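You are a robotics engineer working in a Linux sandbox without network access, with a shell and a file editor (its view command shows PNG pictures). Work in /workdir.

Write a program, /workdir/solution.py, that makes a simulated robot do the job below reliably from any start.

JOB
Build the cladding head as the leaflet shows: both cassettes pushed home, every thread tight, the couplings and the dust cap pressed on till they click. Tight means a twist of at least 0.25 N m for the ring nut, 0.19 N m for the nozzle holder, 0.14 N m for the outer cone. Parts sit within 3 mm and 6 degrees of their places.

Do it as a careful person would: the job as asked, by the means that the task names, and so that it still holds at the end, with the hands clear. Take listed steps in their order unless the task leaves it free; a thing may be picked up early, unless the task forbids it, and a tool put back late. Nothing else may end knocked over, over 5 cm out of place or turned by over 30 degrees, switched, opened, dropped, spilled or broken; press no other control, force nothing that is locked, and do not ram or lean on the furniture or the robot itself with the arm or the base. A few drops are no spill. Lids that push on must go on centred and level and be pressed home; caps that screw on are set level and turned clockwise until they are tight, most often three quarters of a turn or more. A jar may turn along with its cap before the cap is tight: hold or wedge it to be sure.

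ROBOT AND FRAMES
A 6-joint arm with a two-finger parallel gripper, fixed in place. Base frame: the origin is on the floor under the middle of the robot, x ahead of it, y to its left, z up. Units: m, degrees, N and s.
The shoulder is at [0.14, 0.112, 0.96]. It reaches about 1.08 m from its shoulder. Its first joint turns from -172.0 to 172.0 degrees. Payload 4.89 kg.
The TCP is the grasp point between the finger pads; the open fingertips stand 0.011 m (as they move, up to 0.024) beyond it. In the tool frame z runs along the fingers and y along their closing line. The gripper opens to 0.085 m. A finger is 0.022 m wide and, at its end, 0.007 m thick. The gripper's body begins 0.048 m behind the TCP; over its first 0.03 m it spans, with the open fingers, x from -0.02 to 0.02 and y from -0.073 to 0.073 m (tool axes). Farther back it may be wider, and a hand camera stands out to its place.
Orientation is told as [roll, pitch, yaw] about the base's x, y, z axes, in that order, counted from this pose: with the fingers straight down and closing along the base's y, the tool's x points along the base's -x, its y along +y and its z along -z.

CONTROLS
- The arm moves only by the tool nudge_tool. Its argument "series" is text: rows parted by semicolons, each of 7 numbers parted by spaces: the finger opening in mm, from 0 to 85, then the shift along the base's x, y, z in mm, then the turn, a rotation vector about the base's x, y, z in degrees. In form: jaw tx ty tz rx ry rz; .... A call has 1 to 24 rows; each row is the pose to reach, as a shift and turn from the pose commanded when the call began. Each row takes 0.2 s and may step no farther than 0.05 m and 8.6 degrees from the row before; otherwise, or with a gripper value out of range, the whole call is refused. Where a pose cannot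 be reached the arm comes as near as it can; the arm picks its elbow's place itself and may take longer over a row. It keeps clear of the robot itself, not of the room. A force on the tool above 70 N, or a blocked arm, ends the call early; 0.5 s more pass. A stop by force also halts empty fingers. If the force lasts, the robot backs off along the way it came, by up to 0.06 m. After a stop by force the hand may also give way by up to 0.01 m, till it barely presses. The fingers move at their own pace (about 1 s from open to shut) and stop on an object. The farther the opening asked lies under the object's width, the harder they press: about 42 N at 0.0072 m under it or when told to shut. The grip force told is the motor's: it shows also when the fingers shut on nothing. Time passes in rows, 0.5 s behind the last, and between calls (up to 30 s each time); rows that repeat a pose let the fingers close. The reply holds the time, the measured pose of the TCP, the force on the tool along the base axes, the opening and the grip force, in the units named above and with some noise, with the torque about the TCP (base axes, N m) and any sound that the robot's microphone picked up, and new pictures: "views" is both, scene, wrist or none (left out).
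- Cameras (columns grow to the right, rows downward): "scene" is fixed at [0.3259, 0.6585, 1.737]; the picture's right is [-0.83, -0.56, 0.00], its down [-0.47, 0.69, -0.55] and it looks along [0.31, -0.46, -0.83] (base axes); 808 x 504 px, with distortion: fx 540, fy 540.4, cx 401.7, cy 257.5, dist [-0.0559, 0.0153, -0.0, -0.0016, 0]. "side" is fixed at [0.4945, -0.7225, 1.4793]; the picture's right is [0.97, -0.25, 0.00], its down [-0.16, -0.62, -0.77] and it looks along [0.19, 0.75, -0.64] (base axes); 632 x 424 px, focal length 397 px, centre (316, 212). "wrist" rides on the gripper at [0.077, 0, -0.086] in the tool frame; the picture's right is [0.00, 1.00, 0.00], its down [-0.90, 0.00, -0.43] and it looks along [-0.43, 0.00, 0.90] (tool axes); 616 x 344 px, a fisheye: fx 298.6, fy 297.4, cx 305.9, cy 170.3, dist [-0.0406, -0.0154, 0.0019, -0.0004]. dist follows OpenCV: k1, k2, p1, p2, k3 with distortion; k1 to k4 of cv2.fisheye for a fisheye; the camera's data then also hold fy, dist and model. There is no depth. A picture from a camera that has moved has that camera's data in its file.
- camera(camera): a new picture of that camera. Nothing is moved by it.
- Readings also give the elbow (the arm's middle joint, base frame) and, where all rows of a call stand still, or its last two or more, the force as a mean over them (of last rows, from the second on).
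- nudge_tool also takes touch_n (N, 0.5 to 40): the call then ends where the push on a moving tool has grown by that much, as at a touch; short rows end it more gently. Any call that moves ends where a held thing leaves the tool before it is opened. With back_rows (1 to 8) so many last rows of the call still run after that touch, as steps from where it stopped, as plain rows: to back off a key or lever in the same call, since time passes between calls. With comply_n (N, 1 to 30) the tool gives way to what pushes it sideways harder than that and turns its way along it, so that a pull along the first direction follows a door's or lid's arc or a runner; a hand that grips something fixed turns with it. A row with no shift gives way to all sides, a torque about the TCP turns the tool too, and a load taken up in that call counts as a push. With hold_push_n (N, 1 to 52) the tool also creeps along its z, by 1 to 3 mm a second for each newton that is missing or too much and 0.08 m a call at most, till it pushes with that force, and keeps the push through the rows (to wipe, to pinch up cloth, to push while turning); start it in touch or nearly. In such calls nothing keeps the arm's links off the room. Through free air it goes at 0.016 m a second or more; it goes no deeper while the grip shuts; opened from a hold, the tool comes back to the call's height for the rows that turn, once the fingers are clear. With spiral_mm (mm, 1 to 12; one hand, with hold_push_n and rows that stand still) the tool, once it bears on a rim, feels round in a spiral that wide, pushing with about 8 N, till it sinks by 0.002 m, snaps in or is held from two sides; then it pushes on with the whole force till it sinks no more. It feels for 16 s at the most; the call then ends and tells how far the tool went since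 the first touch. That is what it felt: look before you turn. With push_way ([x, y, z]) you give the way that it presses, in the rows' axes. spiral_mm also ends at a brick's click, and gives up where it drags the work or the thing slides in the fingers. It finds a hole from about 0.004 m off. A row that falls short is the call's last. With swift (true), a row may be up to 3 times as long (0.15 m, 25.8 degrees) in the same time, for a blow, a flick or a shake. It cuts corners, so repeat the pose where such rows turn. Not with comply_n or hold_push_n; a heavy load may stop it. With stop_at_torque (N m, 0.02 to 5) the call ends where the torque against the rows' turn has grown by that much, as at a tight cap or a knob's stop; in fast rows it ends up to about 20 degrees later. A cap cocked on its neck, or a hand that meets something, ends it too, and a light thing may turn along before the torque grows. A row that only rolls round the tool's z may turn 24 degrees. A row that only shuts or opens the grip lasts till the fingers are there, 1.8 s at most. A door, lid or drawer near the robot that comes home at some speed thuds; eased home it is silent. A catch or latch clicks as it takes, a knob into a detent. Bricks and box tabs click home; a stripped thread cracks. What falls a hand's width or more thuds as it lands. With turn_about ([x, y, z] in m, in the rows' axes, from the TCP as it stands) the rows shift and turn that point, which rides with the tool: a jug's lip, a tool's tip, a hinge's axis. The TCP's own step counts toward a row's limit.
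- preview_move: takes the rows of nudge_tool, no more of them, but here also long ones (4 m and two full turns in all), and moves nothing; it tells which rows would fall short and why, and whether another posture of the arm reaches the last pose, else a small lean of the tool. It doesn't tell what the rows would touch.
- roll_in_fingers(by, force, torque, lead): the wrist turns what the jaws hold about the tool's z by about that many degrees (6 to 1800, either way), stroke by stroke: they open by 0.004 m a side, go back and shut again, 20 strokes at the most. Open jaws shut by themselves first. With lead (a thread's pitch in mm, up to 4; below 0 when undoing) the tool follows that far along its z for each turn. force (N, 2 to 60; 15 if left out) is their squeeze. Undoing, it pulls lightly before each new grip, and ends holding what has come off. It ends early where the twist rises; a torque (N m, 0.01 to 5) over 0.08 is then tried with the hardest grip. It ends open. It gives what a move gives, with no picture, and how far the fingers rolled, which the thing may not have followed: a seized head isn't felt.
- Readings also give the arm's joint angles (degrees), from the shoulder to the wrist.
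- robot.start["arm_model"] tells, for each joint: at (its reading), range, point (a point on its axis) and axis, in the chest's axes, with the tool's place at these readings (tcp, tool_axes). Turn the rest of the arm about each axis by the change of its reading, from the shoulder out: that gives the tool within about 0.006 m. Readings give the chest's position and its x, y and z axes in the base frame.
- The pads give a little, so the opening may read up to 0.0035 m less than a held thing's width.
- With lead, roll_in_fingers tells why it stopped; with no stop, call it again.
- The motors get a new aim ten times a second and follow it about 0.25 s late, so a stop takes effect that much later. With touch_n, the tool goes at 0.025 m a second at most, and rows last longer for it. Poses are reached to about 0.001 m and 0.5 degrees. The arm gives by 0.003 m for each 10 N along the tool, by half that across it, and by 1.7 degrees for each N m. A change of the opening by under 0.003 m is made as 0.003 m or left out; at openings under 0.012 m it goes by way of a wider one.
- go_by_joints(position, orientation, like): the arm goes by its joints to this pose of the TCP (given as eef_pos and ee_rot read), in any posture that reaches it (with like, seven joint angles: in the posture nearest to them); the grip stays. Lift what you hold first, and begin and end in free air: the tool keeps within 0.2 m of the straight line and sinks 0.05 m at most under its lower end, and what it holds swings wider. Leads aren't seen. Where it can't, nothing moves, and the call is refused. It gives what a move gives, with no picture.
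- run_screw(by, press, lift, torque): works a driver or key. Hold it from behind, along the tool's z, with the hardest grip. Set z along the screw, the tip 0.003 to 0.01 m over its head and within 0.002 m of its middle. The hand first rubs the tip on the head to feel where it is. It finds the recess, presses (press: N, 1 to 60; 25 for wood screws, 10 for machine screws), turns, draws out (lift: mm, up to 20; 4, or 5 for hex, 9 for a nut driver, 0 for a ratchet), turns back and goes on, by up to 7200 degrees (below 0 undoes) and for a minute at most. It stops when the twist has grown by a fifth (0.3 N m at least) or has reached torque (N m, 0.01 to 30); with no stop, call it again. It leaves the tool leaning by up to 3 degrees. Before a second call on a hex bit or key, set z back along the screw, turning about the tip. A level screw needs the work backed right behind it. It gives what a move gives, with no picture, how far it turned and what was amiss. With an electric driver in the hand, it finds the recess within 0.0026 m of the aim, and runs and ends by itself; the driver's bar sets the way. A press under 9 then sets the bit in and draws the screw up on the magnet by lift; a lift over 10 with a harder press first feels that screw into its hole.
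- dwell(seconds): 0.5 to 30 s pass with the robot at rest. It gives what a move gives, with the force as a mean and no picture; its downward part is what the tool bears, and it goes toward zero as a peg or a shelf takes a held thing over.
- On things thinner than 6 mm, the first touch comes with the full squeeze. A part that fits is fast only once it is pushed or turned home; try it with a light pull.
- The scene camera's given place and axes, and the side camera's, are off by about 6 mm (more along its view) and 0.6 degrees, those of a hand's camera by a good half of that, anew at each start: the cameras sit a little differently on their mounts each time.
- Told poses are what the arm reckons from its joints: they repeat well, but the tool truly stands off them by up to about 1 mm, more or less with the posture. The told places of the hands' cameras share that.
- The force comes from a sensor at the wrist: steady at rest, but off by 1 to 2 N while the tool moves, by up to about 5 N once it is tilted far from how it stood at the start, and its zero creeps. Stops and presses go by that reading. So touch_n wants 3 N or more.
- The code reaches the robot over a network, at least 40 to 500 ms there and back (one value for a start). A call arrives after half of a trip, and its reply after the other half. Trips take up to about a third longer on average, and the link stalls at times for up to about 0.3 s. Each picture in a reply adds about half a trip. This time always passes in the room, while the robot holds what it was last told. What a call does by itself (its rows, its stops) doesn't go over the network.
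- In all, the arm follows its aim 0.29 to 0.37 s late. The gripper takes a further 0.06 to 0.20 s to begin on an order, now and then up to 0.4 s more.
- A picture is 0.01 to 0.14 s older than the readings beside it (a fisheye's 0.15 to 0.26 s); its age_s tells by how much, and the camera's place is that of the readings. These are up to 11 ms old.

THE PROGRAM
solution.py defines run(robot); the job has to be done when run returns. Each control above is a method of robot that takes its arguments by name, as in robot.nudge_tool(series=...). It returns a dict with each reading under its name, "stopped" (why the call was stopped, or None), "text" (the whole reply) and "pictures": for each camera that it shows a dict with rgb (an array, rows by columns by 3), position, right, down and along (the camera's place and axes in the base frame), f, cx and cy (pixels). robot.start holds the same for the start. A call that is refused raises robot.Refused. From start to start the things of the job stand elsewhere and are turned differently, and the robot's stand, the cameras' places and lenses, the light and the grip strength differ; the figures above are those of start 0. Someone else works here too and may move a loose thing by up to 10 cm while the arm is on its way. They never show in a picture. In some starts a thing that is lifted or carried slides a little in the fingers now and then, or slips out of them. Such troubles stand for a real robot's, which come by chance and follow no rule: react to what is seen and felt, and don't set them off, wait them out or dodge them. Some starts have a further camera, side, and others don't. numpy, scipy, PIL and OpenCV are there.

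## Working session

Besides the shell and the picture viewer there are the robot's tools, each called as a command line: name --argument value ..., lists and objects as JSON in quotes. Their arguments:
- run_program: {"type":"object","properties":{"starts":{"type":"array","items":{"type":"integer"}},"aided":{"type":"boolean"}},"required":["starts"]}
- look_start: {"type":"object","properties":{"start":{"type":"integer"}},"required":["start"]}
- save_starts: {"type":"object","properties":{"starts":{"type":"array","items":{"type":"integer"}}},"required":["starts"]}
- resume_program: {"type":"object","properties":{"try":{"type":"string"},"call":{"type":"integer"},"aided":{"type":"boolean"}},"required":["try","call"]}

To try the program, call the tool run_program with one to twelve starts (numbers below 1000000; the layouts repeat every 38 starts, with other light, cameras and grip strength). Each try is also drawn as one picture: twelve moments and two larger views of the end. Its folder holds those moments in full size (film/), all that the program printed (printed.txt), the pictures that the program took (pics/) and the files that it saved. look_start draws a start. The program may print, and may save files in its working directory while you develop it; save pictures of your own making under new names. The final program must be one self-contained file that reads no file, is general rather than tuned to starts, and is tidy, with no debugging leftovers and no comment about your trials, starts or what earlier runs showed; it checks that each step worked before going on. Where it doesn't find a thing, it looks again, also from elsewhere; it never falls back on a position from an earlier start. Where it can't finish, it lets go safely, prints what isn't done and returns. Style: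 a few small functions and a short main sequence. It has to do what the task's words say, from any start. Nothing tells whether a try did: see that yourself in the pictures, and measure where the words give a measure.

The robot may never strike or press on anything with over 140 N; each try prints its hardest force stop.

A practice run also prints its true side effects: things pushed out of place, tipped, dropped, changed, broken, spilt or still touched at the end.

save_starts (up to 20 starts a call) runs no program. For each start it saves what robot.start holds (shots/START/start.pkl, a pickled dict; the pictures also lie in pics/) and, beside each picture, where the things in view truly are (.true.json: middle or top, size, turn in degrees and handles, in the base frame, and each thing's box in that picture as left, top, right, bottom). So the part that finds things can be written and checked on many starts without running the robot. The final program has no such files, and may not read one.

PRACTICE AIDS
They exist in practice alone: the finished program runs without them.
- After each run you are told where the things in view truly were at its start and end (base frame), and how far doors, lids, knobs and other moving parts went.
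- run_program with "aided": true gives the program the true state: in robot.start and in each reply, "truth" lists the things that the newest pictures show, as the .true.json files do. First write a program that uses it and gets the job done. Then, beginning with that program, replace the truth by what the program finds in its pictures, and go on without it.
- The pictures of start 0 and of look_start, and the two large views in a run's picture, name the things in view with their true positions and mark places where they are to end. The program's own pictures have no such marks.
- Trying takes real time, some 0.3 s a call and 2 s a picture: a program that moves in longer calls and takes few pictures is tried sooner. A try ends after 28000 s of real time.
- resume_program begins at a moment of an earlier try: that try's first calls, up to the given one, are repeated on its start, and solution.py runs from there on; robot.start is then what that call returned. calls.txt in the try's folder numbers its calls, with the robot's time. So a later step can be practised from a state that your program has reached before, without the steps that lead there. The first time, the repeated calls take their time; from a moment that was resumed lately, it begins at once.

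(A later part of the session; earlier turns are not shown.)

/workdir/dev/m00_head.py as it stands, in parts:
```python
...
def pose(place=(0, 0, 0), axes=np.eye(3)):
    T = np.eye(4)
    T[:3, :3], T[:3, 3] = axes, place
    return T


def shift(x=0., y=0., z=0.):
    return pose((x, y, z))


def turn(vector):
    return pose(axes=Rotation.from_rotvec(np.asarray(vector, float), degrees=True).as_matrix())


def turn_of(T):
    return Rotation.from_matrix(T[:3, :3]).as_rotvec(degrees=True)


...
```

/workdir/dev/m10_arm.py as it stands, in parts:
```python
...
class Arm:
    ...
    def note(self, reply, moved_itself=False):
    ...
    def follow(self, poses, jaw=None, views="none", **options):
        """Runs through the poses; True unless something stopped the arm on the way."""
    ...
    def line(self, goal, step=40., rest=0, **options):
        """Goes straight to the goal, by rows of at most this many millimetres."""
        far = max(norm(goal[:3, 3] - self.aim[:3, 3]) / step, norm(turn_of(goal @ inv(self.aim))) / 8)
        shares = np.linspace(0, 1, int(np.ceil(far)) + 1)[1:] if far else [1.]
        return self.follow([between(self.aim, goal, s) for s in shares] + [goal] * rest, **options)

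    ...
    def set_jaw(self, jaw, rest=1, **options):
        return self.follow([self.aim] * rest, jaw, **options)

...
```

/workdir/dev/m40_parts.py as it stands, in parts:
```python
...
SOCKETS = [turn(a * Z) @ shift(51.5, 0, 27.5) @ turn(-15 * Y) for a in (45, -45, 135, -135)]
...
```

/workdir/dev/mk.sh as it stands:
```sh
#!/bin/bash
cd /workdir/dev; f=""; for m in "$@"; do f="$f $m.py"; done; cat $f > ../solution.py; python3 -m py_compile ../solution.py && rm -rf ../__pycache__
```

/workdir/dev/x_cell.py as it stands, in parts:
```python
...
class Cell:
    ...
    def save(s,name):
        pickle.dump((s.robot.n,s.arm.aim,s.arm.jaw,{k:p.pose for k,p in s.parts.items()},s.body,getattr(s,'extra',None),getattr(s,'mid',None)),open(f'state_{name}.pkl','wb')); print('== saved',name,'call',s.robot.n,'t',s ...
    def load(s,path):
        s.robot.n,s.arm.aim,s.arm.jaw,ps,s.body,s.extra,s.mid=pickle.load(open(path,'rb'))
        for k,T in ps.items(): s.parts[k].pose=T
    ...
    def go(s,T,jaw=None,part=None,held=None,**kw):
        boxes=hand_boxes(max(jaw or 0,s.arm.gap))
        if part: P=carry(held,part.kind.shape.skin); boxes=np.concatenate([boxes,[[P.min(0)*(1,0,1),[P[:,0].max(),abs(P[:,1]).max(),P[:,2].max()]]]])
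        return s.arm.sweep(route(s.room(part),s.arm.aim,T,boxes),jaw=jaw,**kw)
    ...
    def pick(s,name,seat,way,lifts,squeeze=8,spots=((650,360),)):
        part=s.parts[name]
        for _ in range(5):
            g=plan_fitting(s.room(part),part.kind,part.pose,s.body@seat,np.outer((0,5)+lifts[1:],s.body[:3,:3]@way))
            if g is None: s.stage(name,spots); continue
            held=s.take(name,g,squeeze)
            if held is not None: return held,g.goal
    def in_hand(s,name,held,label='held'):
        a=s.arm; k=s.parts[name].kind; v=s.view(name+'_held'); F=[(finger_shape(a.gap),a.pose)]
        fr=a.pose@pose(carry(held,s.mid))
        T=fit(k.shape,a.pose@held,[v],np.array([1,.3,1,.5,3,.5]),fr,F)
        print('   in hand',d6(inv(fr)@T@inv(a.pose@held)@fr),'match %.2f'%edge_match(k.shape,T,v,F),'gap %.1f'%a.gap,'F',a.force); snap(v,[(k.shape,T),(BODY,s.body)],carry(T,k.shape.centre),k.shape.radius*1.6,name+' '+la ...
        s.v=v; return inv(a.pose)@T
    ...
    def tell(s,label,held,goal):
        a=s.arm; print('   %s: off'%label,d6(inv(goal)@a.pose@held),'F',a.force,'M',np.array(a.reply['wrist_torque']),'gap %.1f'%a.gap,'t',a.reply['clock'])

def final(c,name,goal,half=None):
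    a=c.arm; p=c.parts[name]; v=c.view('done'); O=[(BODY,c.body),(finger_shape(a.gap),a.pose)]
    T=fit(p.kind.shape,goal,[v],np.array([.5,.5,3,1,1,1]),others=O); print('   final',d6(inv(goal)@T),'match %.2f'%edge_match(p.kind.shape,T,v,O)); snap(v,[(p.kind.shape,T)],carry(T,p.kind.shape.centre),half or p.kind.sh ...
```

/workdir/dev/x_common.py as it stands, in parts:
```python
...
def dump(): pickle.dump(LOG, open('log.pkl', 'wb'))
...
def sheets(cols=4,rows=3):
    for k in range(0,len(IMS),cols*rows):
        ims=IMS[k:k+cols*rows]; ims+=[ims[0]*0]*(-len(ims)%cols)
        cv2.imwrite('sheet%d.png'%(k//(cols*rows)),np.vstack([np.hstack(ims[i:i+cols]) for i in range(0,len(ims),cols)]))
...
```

```bash
cd /workdir; cat > dev/x5.py <<'E'
def run(robot):
    c=Cell(robot); a=c.arm; c.load('/workdir/runs/011_start0/state_nut_down.pkl'); held,goal=c.extra; name='nut'
    try:
        print(a.joints)
        for i in range(2):
            a.follow([a.aim@turn(8*k*Z) for k in range(1,10)],hold_push_n=4); c.tell('turn',held,goal)
        a.set_jaw(50,rest=2); a.line(a.aim@turn(-144*Z),rest=2); z=(a.pose@held)[2,3]
        for i in range(8):
            r=a.note(c.robot.roll_in_fingers(by=360,force=15,torque=0.35,lead=2),True); c.tell('roll',held,goal); print({k:v for k,v in r.items() if k not in c.robot.start}, a.joints)
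            a.set_jaw(a.gap,rest=3,views='wrist'); T=final(c,name,shift(z=(a.pose@held)[2,3]-goal[2,3])@goal); print('  nut z',T[2,3]-740)
            if r['stopped']: break
        c.save('nut_rolled')
    finally:
        dump(); sheets()
E
dev/mk.sh m00_head m10_arm m20_mesh m30_view m40_parts m50_plan x_common x_cell x5
```

```text
(no output)
```

resume_program --try "011_start0" --call 192 --aided true

```text
start 0: the program ran to its end; ended at 771 s after 16 calls; force stops 0; side effects: none; picture: runs/012_start0/film.png
truly, at the start (base frame, m): lens cassette middle [0.7, 0.108, 0.747], turned 117.0 degrees; window cassette middle [0.652, -0.073, 0.747], turned 95.0 degrees; insulator ring middle [0.611, 0.493, 0.745], turned 137.0 degrees; cooling jacket middle [0.884, 0.306, 0.751], turned 43.0 degrees; spacer ring middle [0.65, 0.216, 0.745], turned -90.0 degrees; jet carrier middle [0.822, 0.566, 0.755], turned 86.0 degrees; gas diffuser middle [0.795, 0.409, 0.745], turned -98.0 degrees; inner cone middle [0.844, 0.032, 0.758], turned 54.0 degrees; powder jet middle [0.927, 0.046, 0.764], turned -91.0 degrees; powder jet middle [0.937, -0.225, 0.764], turned -65.0 degrees; powder jet middle [0.707, 0.008, 0.764], turned 55.0 degrees; powder jet middle [0.638, -0.178, 0.764], turned -5.0 degrees; blue coupling middle [0.63, -0.019, 0.748], turned 6.0 degrees; red coupling middle [0.672, -0.369, 0.748], turned -24.0 degrees; green coupling middle [0.588, -0.155, 0.748], turned -94.0 degrees; ring nut middle [0.908, 0.173, 0.747], turned -82.0 degrees
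truly, at the end (base frame, m): lens cassette middle [0.802, 0.151, 0.765], turned -90.0 degrees; window cassette middle [0.802, 0.15, 0.789], turned -90.0 degrees; insulator ring middle [0.825, 0.151, 0.811], turned 62.0 degrees; cooling jacket middle [0.825, 0.15, 0.827], turned -137.0 degrees; spacer ring middle [0.825, 0.15, 0.843], turned -105.0 degrees; jet carrier middle [0.825, 0.15, 0.863], turned 90.0 degrees; gas diffuser middle [0.825, 0.151, 0.877], turned -113.0 degrees; inner cone middle [0.844, 0.032, 0.758], turned 54.0 degrees; powder jet middle [0.927, 0.046, 0.764], turned -91.0 degrees; powder jet middle [0.937, -0.225, 0.764], turned -65.0 degrees; powder jet middle [0.707, 0.008, 0.764], turned 55.0 degrees; powder jet middle [0.638, -0.178, 0.764], turned -5.0 degrees; blue coupling middle [0.805, 0.212, 0.813], turned 91.0 degrees; red coupling middle [0.845, 0.212, 0.813], turned 89.0 degrees; green coupling middle [0.825, 0.089, 0.813], turned -54.0 degrees; ring nut middle [0.825, 0.15, 0.889], turned -74.0 degrees
71.98] F [-2.7 -1.1  3.1] M [ 0.19 -0.26  0.02] gap 41.6 t 561.5
   turn: off [  -1.22   -0.55    7.06   -2.36    0.67 -143.87] F [-2.1  0.1  3.4] M [-0.29 -0.38  0.01] gap 41.6 t 564.4
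      [197 roll_in_fingers] fingers rolled: 360.0 | strokes: 4
   roll: off [ 0.39 -0.05  4.83  0.66  0.07  0.3 ] F [-0.4 -0.8 -0.2] M [ 0.14 -0.04 -0.03] gap 62.0 t 602.1
{'mean force': [-0.28, -0.62, -0.25], 'fingers rolled': 360.0, 'strokes': 4} [  1.   44.2  61.8 104.8  89.3   0.4]
   final [ 0.02 -0.15  1.36  0.77 -0.03  0.04] match 0.73
  nut z 148.69267782172744
      [199 roll_in_fingers] fingers rolled: 360.0 | strokes: 4
   roll: off [0.54 0.16 3.94 1.36 0.17 0.38] F [-0.3 -0.5 -0.4] M [ 0.08 -0.01 -0.03] gap 62.0 t 635.1
{'mean force': [-0.35, -0.43, -0.34], 'fingers rolled': 360.0, 'strokes': 4} [  0.7  44.2  62.  104.9  88.6   0.1]
   final [ 0.19 -0.1   0.85  0.84 -0.09  0.04] match 0.75
  nut z 147.1892626688351
      [201 roll_in_fingers] fingers rolled: 360.0 | strokes: 4
   roll: off [ 0.57  0.11  2.84  1.46 -0.12  0.88] F [-0.3 -0.7 -0.8] M [ 0.13  0.01 -0.03] gap 62.0 t 669.4
{'mean force': [-0.15, -0.54, -0.74], 'fingers rolled': 360.0, 'strokes': 4} [  0.7  44.   62.5 105.5  88.5  -0.4]
   final [ 0.22 -0.07  0.7   0.01  1.21 -0.04] match 0.79
  nut z 145.94048710182813
      [203 roll_in_fingers] fingers rolled: 360.0 | strokes: 4
   roll: off [ 0.82  0.06  2.04  1.36 -0.23 -0.01] F [-0.7 -0.9 -0.7] M [ 0.15 -0.05  0.01] gap 62.0 t 703.6
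{'mean force': [-0.57, -0.74, -0.7], 'fingers rolled': 360.0, 'strokes': 4} [  0.7  44.1  62.5 105.7  88.6   0.4]
   final [ 0.24  0.02 -0.15 -0.28  1.17  0.01] match 0.83
  nut z 144.1876754784081
      [205 roll_in_fingers] fingers rolled: 360.0 | strokes: 4
   roll: off [ 0.42  0.11  1.14  1.26 -0.23 -0.11] F [-0.7  0.1 -0.9] M [ 0.   -0.05 -0.02] gap 62.0 t 738.1
{'mean force': [-0.75, 0.17, -0.84], 'fingers rolled': 360.0, 'strokes': 4} [  0.8  44.1  62.6 105.8  88.7   0.6]
   final [-0.09  0.04 -0.94 -0.11  1.23 -0.02] match 0.79
  nut z 142.6039098942132
      [207 roll_in_fingers] fingers rolled: 225.0 | strokes: 4 | stopped: the twist at the wrist rose to the torque asked for
   roll: off [-0.12  0.09  0.54  1.26  0.12 -4.02] F [-0.4 -0.6 -0.4] M [0.1 0.  0. ] gap 62.0 t 768.5
{'mean force': [-0.48, -0.62, -0.3], 'fingers rolled': 225.0, 'strokes': 4} [  0.7  44.2  62.4 105.4  88.6   4.5]
   final [ 0.04 -0.03 -1.26  0.15  0.97 -0.01] match 0.74
  nut z 141.67326078287476
== saved nut_rolled call 208 t 770.1
```

```bash
cd /workdir; cat > dev/x6.py <<'E'
def run(robot):
    c=Cell(robot); a=c.arm; c.load('/workdir/runs/012_start0/state_nut_rolled.pkl'); held,goal=c.extra; name='nut'
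    def tq():
        v=[]
        for _ in range(3): a.note(c.robot.dwell(seconds=0.5)); v.append(a.reply['wrist_torque'][2])
        return np.array(v)
    print('free',tq()); a.set_jaw(30,rest=3); print('held',tq(),a.reply['finger_force']); T0=a.pose
    for i in range(22):
        a.follow([a.aim@turn((2 if i<8 else 5)*Z)]); t=tq(); print(i,'%.1f'%turn_of(inv(T0)@a.pose)[2],t,a.force)
        if 'crack' in a.reply['text']: break
    a.set_jaw(60,rest=3); print('free',tq())
E
dev/mk.sh m00_head m10_arm m20_mesh m30_view m40_parts m50_plan x_common x_cell x6
```

```text
(no output)
```

resume_program --try "012_start0" --call 208

```text
start 0: the program ran to its end; ended at 917 s after 99 calls; force stops 0; side effects: none; picture: runs/013_start0/film.png
truly, at the start (base frame, m): lens cassette middle [0.7, 0.108, 0.747], turned 117.0 degrees; window cassette middle [0.652, -0.073, 0.747], turned 95.0 degrees; insulator ring middle [0.611, 0.493, 0.745], turned 137.0 degrees; cooling jacket middle [0.884, 0.306, 0.751], turned 43.0 degrees; spacer ring middle [0.65, 0.216, 0.745], turned -90.0 degrees; jet carrier middle [0.822, 0.566, 0.755], turned 86.0 degrees; gas diffuser middle [0.795, 0.409, 0.745], turned -98.0 degrees; inner cone middle [0.844, 0.032, 0.758], turned 54.0 degrees; powder jet middle [0.927, 0.046, 0.764], turned -91.0 degrees; powder jet middle [0.937, -0.225, 0.764], turned -65.0 degrees; powder jet middle [0.707, 0.008, 0.764], turned 55.0 degrees; powder jet middle [0.638, -0.178, 0.764], turned -5.0 degrees; blue coupling middle [0.63, -0.019, 0.748], turned 6.0 degrees; red coupling middle [0.672, -0.369, 0.748], turned -24.0 degrees; green coupling middle [0.588, -0.155, 0.748], turned -94.0 degrees; ring nut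 middle [0.908, 0.173, 0.747], turned -82.0 degrees
truly, at the end (base frame, m): lens cassette middle [0.802, 0.151, 0.765], turned -90.0 degrees; window cassette middle [0.802, 0.15, 0.789], turned -90.0 degrees; insulator ring middle [0.825, 0.151, 0.811], turned 62.0 degrees; cooling jacket middle [0.825, 0.15, 0.827], turned -137.0 degrees; spacer ring middle [0.825, 0.15, 0.843], turned -105.0 degrees; jet carrier middle [0.825, 0.15, 0.863], turned 89.0 degrees; gas diffuser middle [0.825, 0.151, 0.877], turned -113.0 degrees; inner cone middle [0.844, 0.032, 0.758], turned 54.0 degrees; powder jet middle [0.927, 0.046, 0.764], turned -91.0 degrees; powder jet middle [0.937, -0.225, 0.764], turned -65.0 degrees; powder jet middle [0.707, 0.008, 0.764], turned 55.0 degrees; powder jet middle [0.638, -0.178, 0.764], turned -5.0 degrees; blue coupling middle [0.805, 0.212, 0.813], turned 91.0 degrees; red coupling middle [0.845, 0.212, 0.813], turned 89.0 degrees; green coupling middle [0.825, 0.089, 0.813], turned -54.0 degrees; ring nut middle [0.825, 0.15, 0.889], turned -80.0 degrees
free [-0.01  0.    0.  ]
held [-0.16  0.08  0.02] 41.9
0 1.6 [ 0.21  0.16 -0.04] [-1.  -0.8 -0.3]
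1 3.4 [0.37 0.33 0.07] [-0.8  0.  -0.3]
2 5.4 [0.55 0.3  0.06] [-1.8 -0.3 -1.1]
3 7.4 [0.18 0.29 0.04] [-1.4 -0.7 -0.9]
4 9.3 [0.29 0.22 0.31] [-0.1  0.4 -0.4]
5 11.4 [0.17 0.19 0.24] [ 0.4  0.4 -1.3]
6 13.7 [0.24 0.26 0.13] [-0.2 -0.1 -0.6]
7 15.7 [ 0.13  0.24 -0.07] [ 0.8 -1.8 -0.6]
8 20.9 [-0.04  0.05 -0.17] [-1.1 -1.  -1.2]
9 25.5 [0.34 0.12 0.18] [ 1.  -0.5  0.5]
10 30.6 [ 0.3   0.08 -0.07] [-2.2 -0.8 -0.4]
11 35.6 [ 0.31 -0.09  0.02] [-1.  -0.5  0.2]
12 40.4 [0.23 0.29 0.21] [-1.  -0.8 -0.9]
13 45.8 [ 0.27  0.03 -0.04] [-2.4  0.1  0.2]
14 50.8 [ 0.18 -0.03  0.06] [ 1.2  0.1 -1.2]
15 55.7 [0.13 0.21 0.03] [-2.5  0.  -0.5]
16 60.7 [0.15 0.09 0.1 ] [ 1.3  0.2 -1.1]
17 65.9 [-0.03  0.   -0.03] [-3.   0.2 -1.2]
18 70.5 [0.37 0.28 0.16] [-1.8 -1.3 -1.4]
19 75.6 [0.29 0.07 0.12] [1.2 2.  0.6]
20 80.6 [ 0.12  0.08 -0.07] [ 1.1  1.7 -0.9]
21 85.7 [0.2  0.09 0.01] [-0.7 -0.2 -0.1]
free [-0.01 -0.02 -0.02]
```

```bash
cd /workdir; cat > dev/x6.py <<'E'
def run(robot):
    c=Cell(robot); a=c.arm; c.load('/workdir/runs/012_start0/state_nut_rolled.pkl'); held,goal=c.extra; name='nut'
    def yaw():
        a.set_jaw(62,rest=1,views='wrist'); return [t['yaw'] for t in a.reply['truth'] if t['name']=='ring nut']
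    print(yaw())
    for tq in (0.35,0.45,0.6,0.8,1.0,1.4):
        r=a.note(c.robot.roll_in_fingers(by=90,force=15,torque=tq,lead=1.5),True); print(tq,yaw(),r['clock'])
    for tq in (0.3,0.5,0.7,0.9,1.2):
        T0=a.aim; a.set_jaw(30,rest=3)
        a.follow([a.aim@turn(2*k*Z) for k in range(1,12)],stop_at_torque=tq); print('own',tq,'%.1f'%turn_of(inv(T0)@a.pose)[2],a.reply['wrist_torque'],yaw()); a.line(T0,rest=2)
E
dev/mk.sh m00_head m10_arm m20_mesh m30_view m40_parts m50_plan x_common x_cell x6
```

```text
(no output)
```

resume_program --try "012_start0" --call 208 --aided true

```text
start 0: the program ran to its end; ended at 923 s after 33 calls; force stops 0; side effects: none; picture: runs/014_start0/film.png
truly, at the start (base frame, m): lens cassette middle [0.7, 0.108, 0.747], turned 117.0 degrees; window cassette middle [0.652, -0.073, 0.747], turned 95.0 degrees; insulator ring middle [0.611, 0.493, 0.745], turned 137.0 degrees; cooling jacket middle [0.884, 0.306, 0.751], turned 43.0 degrees; spacer ring middle [0.65, 0.216, 0.745], turned -90.0 degrees; jet carrier middle [0.822, 0.566, 0.755], turned 86.0 degrees; gas diffuser middle [0.795, 0.409, 0.745], turned -98.0 degrees; inner cone middle [0.844, 0.032, 0.758], turned 54.0 degrees; powder jet middle [0.927, 0.046, 0.764], turned -91.0 degrees; powder jet middle [0.937, -0.225, 0.764], turned -65.0 degrees; powder jet middle [0.707, 0.008, 0.764], turned 55.0 degrees; powder jet middle [0.638, -0.178, 0.764], turned -5.0 degrees; blue coupling middle [0.63, -0.019, 0.748], turned 6.0 degrees; red coupling middle [0.672, -0.369, 0.748], turned -24.0 degrees; green coupling middle [0.588, -0.155, 0.748], turned -94.0 degrees; ring nut middle [0.908, 0.173, 0.747], turned -82.0 degrees
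truly, at the end (base frame, m): lens cassette middle [0.802, 0.151, 0.765], turned -90.0 degrees; window cassette middle [0.802, 0.15, 0.789], turned -90.0 degrees; insulator ring middle [0.825, 0.151, 0.811], turned 62.0 degrees; cooling jacket middle [0.825, 0.15, 0.827], turned -137.0 degrees; spacer ring middle [0.825, 0.15, 0.843], turned -105.0 degrees; jet carrier middle [0.825, 0.15, 0.863], turned 90.0 degrees; gas diffuser middle [0.825, 0.151, 0.877], turned -113.0 degrees; inner cone middle [0.844, 0.032, 0.758], turned 54.0 degrees; powder jet middle [0.927, 0.046, 0.764], turned -91.0 degrees; powder jet middle [0.937, -0.225, 0.764], turned -65.0 degrees; powder jet middle [0.707, 0.008, 0.764], turned 55.0 degrees; powder jet middle [0.638, -0.178, 0.764], turned -5.0 degrees; blue coupling middle [0.805, 0.212, 0.813], turned 91.0 degrees; red coupling middle [0.845, 0.212, 0.813], turned 89.0 degrees; green coupling middle [0.825, 0.089, 0.813], turned -54.0 degrees; ring nut middle [0.825, 0.15, 0.889], turned -82.0 degrees
[-74.0]
      [210 roll_in_fingers] fingers rolled: 0.0 | strokes: 2 | stopped: the twist at the wrist rose to the torque asked for
0.35 [-76.0] 785.4
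      [212 roll_in_fingers] fingers rolled: 0.0 | strokes: 2 | stopped: the twist at the wrist rose to the torque asked for
0.45 [-78.0] 800.4
      [214 roll_in_fingers] fingers rolled: 90.0 | strokes: 2
0.6 [-79.0] 811.7
      [216 roll_in_fingers] fingers rolled: 90.0 | strokes: 2
0.8 [-80.0] 830.4
      [218 roll_in_fingers] fingers rolled: 90.0 | strokes: 2
1.0 [-80.0] 856.0
      [220 roll_in_fingers] fingers rolled: 90.0 | strokes: 2
1.4 [-81.0] 873.5
      [223 nudge_tool] stopped in row 3: the torque grew by the amount asked; the commanded pose is now the measured one
own 0.3 3.2 [0.14, -0.02, -0.45] [-81.0]
      [227 nudge_tool] stopped in row 4: the torque grew by the amount asked; the commanded pose is now the measured one
own 0.5 4.6 [0.03, -0.1, -0.44] [-81.0]
own 0.7 21.4 [0.19, 0.02, 0.37] [-81.0]
own 0.9 21.2 [0.08, -0.04, 0.36] [-82.0]
own 1.2 21.3 [-0.03, 0.02, 0.32] [-82.0]
```

```bash
cd /workdir; cat > dev/x7.py <<'E'
def lower(c,name,held,goal,way,start,end=-2,tries=2):
    a=c.arm; p=c.parts[name]; k=p.kind
    c.go(pose(way*(start+12))@goal@inv(held),part=p,held=held,rest=3,views='wrist')
    held=c.in_hand(name,held,'pre'); a.line(pose(way*start)@goal@inv(held),rest=2,step=6); c.tell('pre',held,goal); c.extra=(held,goal); c.save(name+'_pre')
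    a.line(pose(way*end)@goal@inv(held),step=3,touch_n=4); c.tell('down',held,goal)
    return held
def screw(c,name,held,goal,tq):
    a=c.arm
    for i in range(4):
        r=a.note(c.robot.roll_in_fingers(by=720,force=15,torque=tq,lead=1.5),True); c.tell('roll',held,goal)
        a.set_jaw(a.gap,rest=3,views='wrist'); T=final(c,name,shift(z=(a.pose@held)[2,3]-goal[2,3])@goal); print('  z',T[2,3]-740)
        if r['stopped']: break
    c.save(name+'_rolled')
    for t in (1.3,1.7,2.2,4):
        T0=a.aim; w=c.parts[name].kind.grips[0][1]; a.set_jaw(w-12,rest=3)
        a.follow([a.aim@turn(2*k*Z) for k in range(1,12)],stop_at_torque=t*tq/1.4); print('own',t*tq/1.4,'%.1f'%turn_of(inv(T0)@a.pose)[2],a.reply['wrist_torque']); a.set_jaw(w+12,rest=2); a.line(T0,rest=2)
    return T
def run(robot):
    c=Cell(robot); a=c.arm; c.load('/workdir/runs/012_start0/state_nut_rolled.pkl'); held,goal=c.extra; c.parts['nut'].pose=goal
    try:
        a.line(shift(z=45)@a.aim,step=15,rest=2)
        name='holder'; held,goal=c.pick(name,shift(z=155.6),Z,(0,22)); held=lower(c,name,held,goal,Z,17)
        c.parts[name].pose=screw(c,name,held,goal,0.27); a.line(shift(z=45)@a.aim,step=15,rest=2); c.save(name); zh=c.parts[name].pose[2,3]-740
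        name='inner'; held,goal=c.pick(name,shift(z=zh+22),Z,(0,16)); held=lower(c,name,held,goal,Z,10,-6)
        a.set_jaw(26,rest=2); a.line(shift(z=45)@a.aim,step=15,rest=3,views='wrist'); c.parts[name].pose=final(c,name,goal); c.save(name)
        name='outer'; held,goal=c.pick(name,shift(z=zh+20),Z,(0,48),spots=((680,60),(650,360))); held=lower(c,name,held,goal,Z,42)
        c.parts[name].pose=screw(c,name,held,goal,0.2); a.line(shift(z=55)@a.aim,step=15,rest=2); c.save(name); zo=c.parts[name].pose[2,3]-740
        for i,S in enumerate(SOCKETS):
            name=f'j{i}'; way=S[:3,2]; held,goal=c.pick(name,shift(z=107.4)@S@shift(z=-15),way,(0,25)); held=lower(c,name,held,goal,way,19,-3)
            if ((a.pose@held)[:3,3]-goal[:3,3])@way>3: a.follow([a.aim]*4,hold_push_n=8,spiral_mm=3,push_way=list(-way)); c.tell('spiral',held,goal)
            if i==0: a.follow([a.aim]*6,hold_push_n=18,push_way=list(-way)); c.tell('push',held,goal)
            a.set_jaw(24,rest=2); a.line(pose(way*45)@a.aim,step=15,rest=3,views='wrist'); c.parts[name].pose=final(c,name,goal); c.save(name)
        name='cap'; held,goal=c.pick(name,shift(z=zo+28),Z,(0,20),squeeze=4); held=lower(c,name,held,goal,Z,13,-6); c.save('cap_down')
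        for i in range(6):
            a.line(shift(z=-2)@a.aim,rest=1); c.tell('press',held,goal)
            if 'heard' in a.reply['text']: break
        a.set_jaw(34,rest=2); a.line(shift(z=45)@a.aim,step=15,rest=3,views='wrist'); final(c,name,goal); c.save(name)
    finally:
        dump(); sheets(5,3)
E
dev/mk.sh m00_head m10_arm m20_mesh m30_view m40_parts m50_plan x_common x_cell x7
```

```text
(no output)
```

resume_program --try "012_start0" --call 208 --aided true

```text
start 0: the program ran to its end; ended at 1375 s after 163 calls; force stops 0; side effects: none; picture: runs/015_start0/film.png
truly, at the start (base frame, m): lens cassette middle [0.7, 0.108, 0.747], turned 117.0 degrees; window cassette middle [0.652, -0.073, 0.747], turned 95.0 degrees; insulator ring middle [0.611, 0.493, 0.745], turned 137.0 degrees; cooling jacket middle [0.884, 0.306, 0.751], turned 43.0 degrees; spacer ring middle [0.65, 0.216, 0.745], turned -90.0 degrees; jet carrier middle [0.822, 0.566, 0.755], turned 86.0 degrees; gas diffuser middle [0.795, 0.409, 0.745], turned -98.0 degrees; inner cone middle [0.844, 0.032, 0.758], turned 54.0 degrees; powder jet middle [0.927, 0.046, 0.764], turned -91.0 degrees; powder jet middle [0.937, -0.225, 0.764], turned -65.0 degrees; powder jet middle [0.707, 0.008, 0.764], turned 55.0 degrees; powder jet middle [0.638, -0.178, 0.764], turned -5.0 degrees; blue coupling middle [0.63, -0.019, 0.748], turned 6.0 degrees; red coupling middle [0.672, -0.369, 0.748], turned -24.0 degrees; green coupling middle [0.588, -0.155, 0.748], turned -94.0 degrees; ring nut middle [0.908, 0.173, 0.747], turned -82.0 degrees
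truly, at the end (base frame, m): lens cassette middle [0.802, 0.151, 0.765], turned -90.0 degrees; window cassette middle [0.802, 0.15, 0.789], turned -90.0 degrees; insulator ring middle [0.825, 0.151, 0.811], turned 62.0 degrees; cooling jacket middle [0.825, 0.15, 0.827], turned -137.0 degrees; spacer ring middle [0.825, 0.15, 0.843], turned -105.0 degrees; jet carrier middle [0.825, 0.15, 0.863], turned 90.0 degrees; gas diffuser middle [0.825, 0.151, 0.877], turned -113.0 degrees; inner cone middle [0.825, 0.15, 0.936], turned -21.0 degrees; powder jet middle [0.861, 0.185, 0.883], turned 13.0 degrees; powder jet middle [0.86, 0.115, 0.883], turned 26.0 degrees; powder jet middle [0.791, 0.185, 0.883], turned 26.0 degrees; powder jet middle [0.791, 0.115, 0.883], turned 70.0 degrees; blue coupling middle [0.805, 0.212, 0.813], turned 91.0 degrees; red coupling middle [0.845, 0.212, 0.813], turned 89.0 degrees; green coupling middle [0.825, 0.089, 0.813], turned -54.0 degrees; ring nut middle [0.825, 0.15, 0.889], turned -74.0 degrees
.62  0.74  0.18 -0.08 -0.08  0.01] F [ 0.7 -0.9 -0.3] M [ 0.18  0.11 -0.02] gap 14.0 t 1298.0
   final [-0.14  0.17  0.48 -0.13  0.07 -0.  ] match 0.61
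== saved j2 call 343 t 1302.1
j3 s=1.01 w=14 open=28 pick 10d put 5u
   seen [ 0.27 -0.25 -0.  ] [-0.  0.  0.] match 0.79
   err [ 0.01 -0.43 -0.2 ] [-0.32 -0.1   0.16]
   gap 14.0 of 14.2 F [ 0.1 -0.4 -0.5] grip 41.5 off [-0.34 -0.1   0.06  0.27  0.1  -0.2 ]
   in hand [ 0.   -0.01 -0.18 -0.    0.    0.  ] match 0.63 gap 14.0 F [ 0.8 -0.8 -1.7]
   in hand [ 0.41 -0.02  0.21  0.03  0.93 -0.01] match 0.70 gap 14.0 F [-0.2 -0.3 -0.8]
   pre: off [ 0.37 -0.19 18.63  0.21  0.13  0.04] F [ 0.7 -0.5 -1.2] M [0.09 0.18 0.  ] gap 14.0 t 1327.7
== saved j3_pre call 351 t 1327.7
      [352 nudge_tool] stopped in row 8: touch
   down: off [-0.21 -0.33  0.05  0.21  0.13  0.04] F [ 0.8 -0.2 -0.5] M [ 0.13  0.14 -0.02] gap 14.0 t 1330.6
   final [ 0.01 -0.18  0.    0.19  0.07 -0.  ] match 0.53
== saved j3 call 354 t 1334.9
cap s=1.08 w=20 open=34 pick 0d put 0d
   seen [-0.04  0.32 -0.  ] [-0. -0.  0.] match 0.92
   err [0.19 0.21 0.45] [0.02 0.31 0.35]
   gap 20.0 of 19.8 F [ 0.  -0.3 -0.3] grip 20.2 off [ 0.    0.08  0.25  0.2   0.4  -0.  ]
   in hand [-0.21  0.01  0.49 -0.   -0.11 -0.  ] match 0.89 gap 20.0 F [ 0.3 -0.2 -1.1]
   in hand [-0.01  0.01  0.07  0.01 -0.25  0.  ] match 0.87 gap 20.0 F [ 0.4 -0.2 -1. ]
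   pre: off [ 0.67 -0.35 12.7  -0.1  -0.26 -0.1 ] F [ 0.5 -0.8 -0.6] M [ 0.15  0.13 -0.02] gap 20.0 t 1360.0
== saved cap_pre call 362 t 1360.0
      [363 nudge_tool] stopped in row 4: touch
   down: off [ 0.57 -0.25  6.6  -0.1  -0.26 -0.1 ] F [ 0.7 -0.3 -1. ] M [ 0.08  0.11 -0.02] gap 20.0 t 1361.9
== saved cap_down call 363 t 1361.9
   press: off [ 0.27 -0.25  4.6  -0.1  -0.26 -0.1 ] F [ 0.5 -0.1 -0.5] M [ 0.05  0.16 -0.01] gap 20.0 t 1363.3
   press: off [ 0.67 -0.15  2.4  -0.1  -0.26 -0.1 ] F [ 0.7 -0.5 -0.5] M [ 0.12  0.19 -0.02] gap 20.0 t 1364.8
   press: off [ 0.47 -0.05  1.2  -0.1  -0.26 -0.1 ] F [ 0.2 -1.1  1.5] M [ 0.21  0.1  -0.03] gap 20.0 t 1366.2
   press: off [ 0.42 -0.05  1.   -0.1  -0.36 -0.1 ] F [ 0.2 -1.   5.6] M [ 0.19  0.13 -0.03] gap 20.0 t 1367.7
   press: off [ 0.57 -0.05  0.9  -0.1  -0.46 -0.1 ] F [-0.3 -1.4  7.7] M [ 0.25  0.11 -0.03] gap 20.0 t 1369.1
      [369 nudge_tool] heard: snap
   press: off [ 0.17  0.05 -0.   -0.1  -0.46 -0.1 ] F [-1.8 -0.3  9.2] M [ 0.11  0.12 -0.01] gap 20.0 t 1370.6
   final [ 0.05  0.12 -0.25 -0.04 -0.03 -0.  ] match 0.89
== saved cap call 371 t 1374.9
```

```bash
cd /workdir; grep -v -E "^   (err|seen|gap)" runs/015_start0/printed.txt | sed 's/; the commanded pose is now the measured one//' | cut -c1-150 | head -95
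```

```text
holder s=1.25 w=34 open=48 pick 0d put 0d
   in hand [-0.68 -0.02  0.64  0.05  1.14  0.  ] match 0.66 gap 34.1 F [-0.2 -0.8 -1.9]
   in hand [-0.24 -0.01  0.45  0.01  0.15  0.  ] match 0.67 gap 34.1 F [-0.4 -0.8 -2.3]
   pre: off [-0.52  0.4  16.65  0.44  0.09 -0.09] F [-0.9 -0.8 -1.8] M [ 0.11 -0.1   0.  ] gap 34.1 t 793.4
== saved holder_pre call 217 t 793.4
      [218 nudge_tool] stopped in row 5: touch
   down: off [ 0.03  0.   10.26  0.04 -0.21 -0.1 ] F [ 0.  -0.8 -1.8] M [ 0.13  0.04 -0.03] gap 34.1 t 795.4
      [219 roll_in_fingers] fingers rolled: 720.0 | strokes: 6
   roll: off [1.48 0.21 8.15 0.24 0.09 0.11] F [-0.5 -0.8 -0.9] M [ 0.11 -0.01 -0.03] gap 51.2 t 849.3
   final [ 0.26  0.22 -4.31 -0.05  0.99 -0.02] match 0.68
  z 159.44015776583683
      [221 roll_in_fingers] fingers rolled: 457.0 | strokes: 5 | stopped: the twist at the wrist rose to the torque asked for
   roll: off [  0.16  -0.85   5.62   3.42   0.42 -84.66] F [-0.4 -1.1 -0.7] M [ 0.16 -0.03 -0.01] gap 51.2 t 892.0
   final [-0.17 -0.26 -3.76  1.09 -0.3   0.01] match 0.67
  z 157.4642087674531
== saved holder_rolled call 222 t 893.6
      [224 nudge_tool] stopped in row 3: the torque grew by the amount asked
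own 0.2507142857142858 0.8 [0.09, 0.08, -0.37]
      [228 nudge_tool] stopped in row 3: the torque grew by the amount asked
own 0.3278571428571429 2.1 [0.15, 0.15, -0.34]
      [232 nudge_tool] stopped in row 3: the torque grew by the amount asked
own 0.4242857142857144 3.4 [0.13, 0.09, -0.3]
own 0.7714285714285716 21.3 [0.14, 0.18, 0.46]
== saved holder call 239 t 928.7
inner s=0.71 w=16 open=30 pick 5u put 5u
   in hand [ 0.03  0.03  0.13  0.01 -1.17  0.  ] match 0.71 gap 16.0 F [-0.1 -0.1 -1.6]
   in hand [-0.06 -0.05 -0.08 -0.06 -0.14 -0.01] match 0.69 gap 16.0 F [ 0.3 -0.4 -1.2]
   pre: off [ 0.08  0.14 10.15  0.15 -0.09  0.02] F [-0.3 -0.6 -1.3] M [ 0.11  0.04 -0.01] gap 16.0 t 954.9
== saved inner_pre call 248 t 954.9
      [249 nudge_tool] stopped in row 6: touch
   down: off [-0.02  0.14 -1.55  0.15 -0.09  0.02] F [-0.1 -0.3 -0.5] M [ 0.07  0.07 -0.01] gap 16.0 t 957.3
   final [ 0.28  0.08 -2.6  -0.09 -0.22  0.  ] match 0.51
== saved inner call 251 t 961.4
staging
outer s=-3.90 w=30 open=44 pick 25d put 25d
   in hand [ 0.93  0.04 -0.96  0.    0.94  0.05] match 0.77 gap 30.0 F [ 0.4 -1.  -2.4]
      [262 nudge_tool] stopped in row 5: touch
   down 0.9508618285165085 -0.10231514425140631
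   staged [-1.42  2.5   0.  ] match 0.80
staging
outer s=1.22 w=30 open=44 pick 49d put 60u
   in hand [ 0.18 -0.08  0.5   0.01  0.09  0.04] match 0.81 gap 29.6 F [-1.1  1.2 -1.7]
      [274 nudge_tool] stopped in row 5: touch
   down 1.0847359217443682 0.8297587809431661
   staged [-0.12 -0.87  0.  ] match 0.81
outer s=0.98 w=30 open=44 pick 0u put 0d
   in hand [ 0.22 -0.06 -0.63 -0.36 -0.09  0.  ] match 0.77 gap 30.0 F [-0.5 -0.6 -1.9]
   in hand [ 0.2   0.07 -0.44 -0.16 -0.   -0.  ] match 0.76 gap 30.0 F [ 0.  -0.2 -2.2]
   pre: off [ 0.09  0.3  42.01  0.42  0.   -0.34] F [ 0.5 -0.2 -1.5] M [ 0.06  0.12 -0.04] gap 30.0 t 1053.7
== saved outer_pre call 284 t 1053.7
      [285 nudge_tool] stopped in row 15: touch
   down: off [-0.1   0.04  4.41 -0.18  0.21  0.16] F [-0.5 -0.2 -0.5] M [ 0.14 -0.01 -0.01] gap 30.0 t 1057.6
      [286 roll_in_fingers] fingers rolled: 720.0 | strokes: 6
   roll: off [-0.79 -0.    2.92 -0.98  0.21  0.17] F [ 0.5 -0.7 -1.3] M [ 0.14  0.12 -0.02] gap 45.2 t 1112.0
   final [-0.76  0.16 -0.35  0.01  0.87  0.02] match 0.88
  z 180.03157954683616
      [288 roll_in_fingers] fingers rolled: 359.0 | strokes: 5 | stopped: the twist at the wrist rose to the torque asked for
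   roll: off [-0.63  0.23  1.71 -0.48  0.02 -2.74] F [-0.2 -0.8 -0.6] M [ 0.15  0.03 -0.01] gap 45.2 t 1154.0
   final [-0.58  0.29  0.07  0.06  0.76  0.01] match 0.88
  z 179.23954855566092
== saved outer_rolled call 289 t 1155.6
      [291 nudge_tool] stopped in row 3: the torque grew by the amount asked
own 0.18571428571428572 1.3 [0.19, 0.11, -0.26]
      [295 nudge_tool] stopped in row 7: the torque grew by the amount asked
own 0.24285714285714288 10.3 [0.15, 0.07, -0.27]
      [299 nudge_tool] stopped in row 3: the torque grew by the amount asked
own 0.31428571428571433 3.0 [0.12, -0.02, -0.27]
own 0.5714285714285715 21.5 [0.14, 0.02, 0.29]
== saved outer call 306 t 1193.1
j0 s=1.08 w=14 open=28 pick 10u put 5d
   in hand [-0.01  0.02  0.05  0.08 -1.01  0.02] match 0.79 gap 13.7 F [ 0.3 -0.1 -1.6]
   in hand [ 0.02 -0.02  0.13 -0.01  0.56 -0.  ] match 0.56 gap 13.7 F [ 0.3 -0.6 -1. ]
   pre: off [-0.29  0.1  19.04  0.19 -0.24  0.02] F [ 0.2 -0.5 -0.6] M [ 0.08  0.06 -0.03] gap 13.7 t 1218.8
== saved j0_pre call 315 t 1218.8
      [316 nudge_tool] stopped in row 8: touch
   down: off [-0.02  0.39 -0.01  0.29  0.26  0.04] F [ 1.  -0.6  0. ] M [ 0.09  0.18 -0.01] gap 13.7 t 1221.7
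   push: off [-0.5   0.81 -2.05  0.48  0.46  0.07] F [-6.7 -5.4 15.1] M [0.15 0.09 0.01] gap 13.7 t 1224.0
   final [ 0.32  0.02 -1.09  0.01  0.03  0.  ] match 0.24
== saved j0 call 319 t 1228.7
j1 s=1.04 w=14 open=28 pick 10u put 5d
   in hand [-0.03  0.02  0.08  0.11 -0.59  0.02] match 0.62 gap 14.0 F [ 0.3 -0.3 -1.3]
   in hand [ 0.06 -0.07  0.02  0.03 -0.22  0.  ] match 0.52 gap 14.0 F [-0.1 -1.  -1.4]
   pre: off [-0.3   0.43 19.56  0.11  0.22 -0.3 ] F [ 0.3 -0.9 -1. ] M [ 0.16  0.07 -0.02] gap 14.0 t 1258.1
== saved j1_pre call 328 t 1258.1
      [329 nudge_tool] stopped in row 4: touch
   down: off [-0.12 -0.42 13.4   0.11  0.22 -0.3 ] F [ 0.3 -0.8 -1.4] M [ 0.11  0.09 -0.01] gap 14.0 t 1259.9
      [330 nudge_tool] the tool went since the first touch: [-0.0004, -0.0013, 0.0003] | stopped in row 4: it sank and bears again, or is held from tw
   spiral: off [-0.42  0.35  0.06 -0.8  -0.18  0.03] F [ 0.5  1.5 -0.2] M [ 0.15  0.09 -0.03] gap 14.0 t 1267.3
   final [-0.35 -0.05  1.14  0.05 -0.03  0.  ] match 0.38
== saved j1 call 332 t 1271.7
j2 s=0.97 w=14 open=28 pick 10d put 5u
   in hand [-0.09  0.01 -0.14  0.14 -0.16 -0.03] match 0.65 gap 14.0 F [ 0.1 -0.6 -1. ]
   in hand [ 0.08  0.09 -0.09 -0.02  0.18  0.  ] match 0.60 gap 14.0 F [ 0.3 -0.1 -1.3]
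   pre: off [ 0.01 -0.11 18.85 -0.08 -0.08  0.01] F [ 1.1 -0.5 -0.7] M [ 0.1   0.22 -0.02] gap 14.0 t 1295.2
== saved j2_pre call 340 t 1295.2
```

```bash
cd /workdir; python3 -c "
import cv2,numpy as np
a=cv2.imread('runs/015_start0/sheet0.png'); b=cv2.imread('runs/015_start0/sheet1.png'); c=cv2.imread('runs/015_start0/sheet2.png')
T=lambda im,i: im[i//5*330:i//5*330+330,i%5*330:i%5*330+330]
ims=[T(a,i) for i in (2,3,6,8,10,14)]+[T(b,i) for i in (2,5,11,14)]+[T(c,0)]
f=cv2.imread(sorted(__import__('glob').glob('runs/015_start0/film/*'))[-1]); print(f.shape); ims.append(cv2.resize(f,(330,330)))
cv2.imwrite('v/a.png',np.vstack([np.hstack(ims[i:i+4]) for i in range(0,12,4)]))"
```

```text
[ WARN:0@0.072] global loadsave.cpp:275 findDecoder imread_('runs/015_start0/sheet2.png'): can't open/read file: check file path/integrity
Traceback (most recent call last):
  File "<string>", line 5, in <module>
    ims=[T(a,i) for i in (2,3,6,8,10,14)]+[T(b,i) for i in (2,5,11,14)]+[T(c,0)]
                                                                         ~^^^^^
  File "<string>", line 4, in <lambda>
    T=lambda im,i: im[i//5*330:i//5*330+330,i%5*330:i%5*330+330]
                   ~~^^^^^^^^^^^^^^^^^^^^^^^^^^^^^^^^^^^^^^^^^^^
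TypeError: 'NoneType' object is not subscriptable
```

View /workdir/v/a.png

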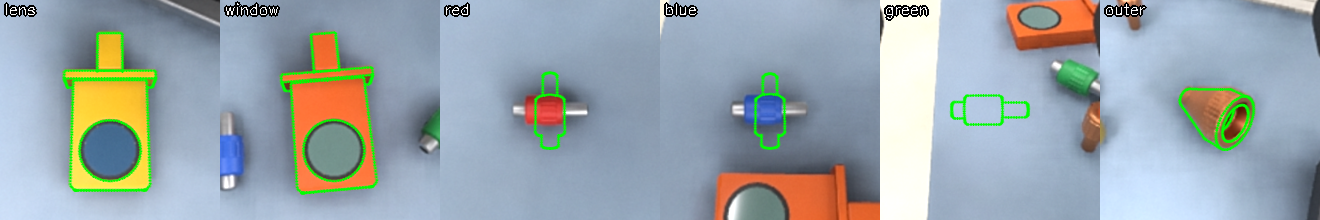

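```bash
cd /workdir; python3 -c "
import cv2,numpy as np
a=cv2.imread('runs/015_start0/sheet0.png'); b=cv2.imread('runs/015_start0/sheet1.png')
T=lambda im,i: im[i//5*330:i//5*330+330,i%5*330:i%5*330+330]
ims=[T(a,i) for i in (2,3,6,8,10,14)]+[T(b,i) for i in (2,5,11,13,14)]
f=cv2.imread(sorted(__import__('glob').glob('runs/015_start0/film/*'))[-1]); print(f.shape); ims.append(cv2.resize(f,(330,330)))
cv2.imwrite('v/a.png',np.vstack([np.hstack(ims[i:i+4]) for i in range(0,12,4)]))"
```

```text
(400, 640, 3)
```

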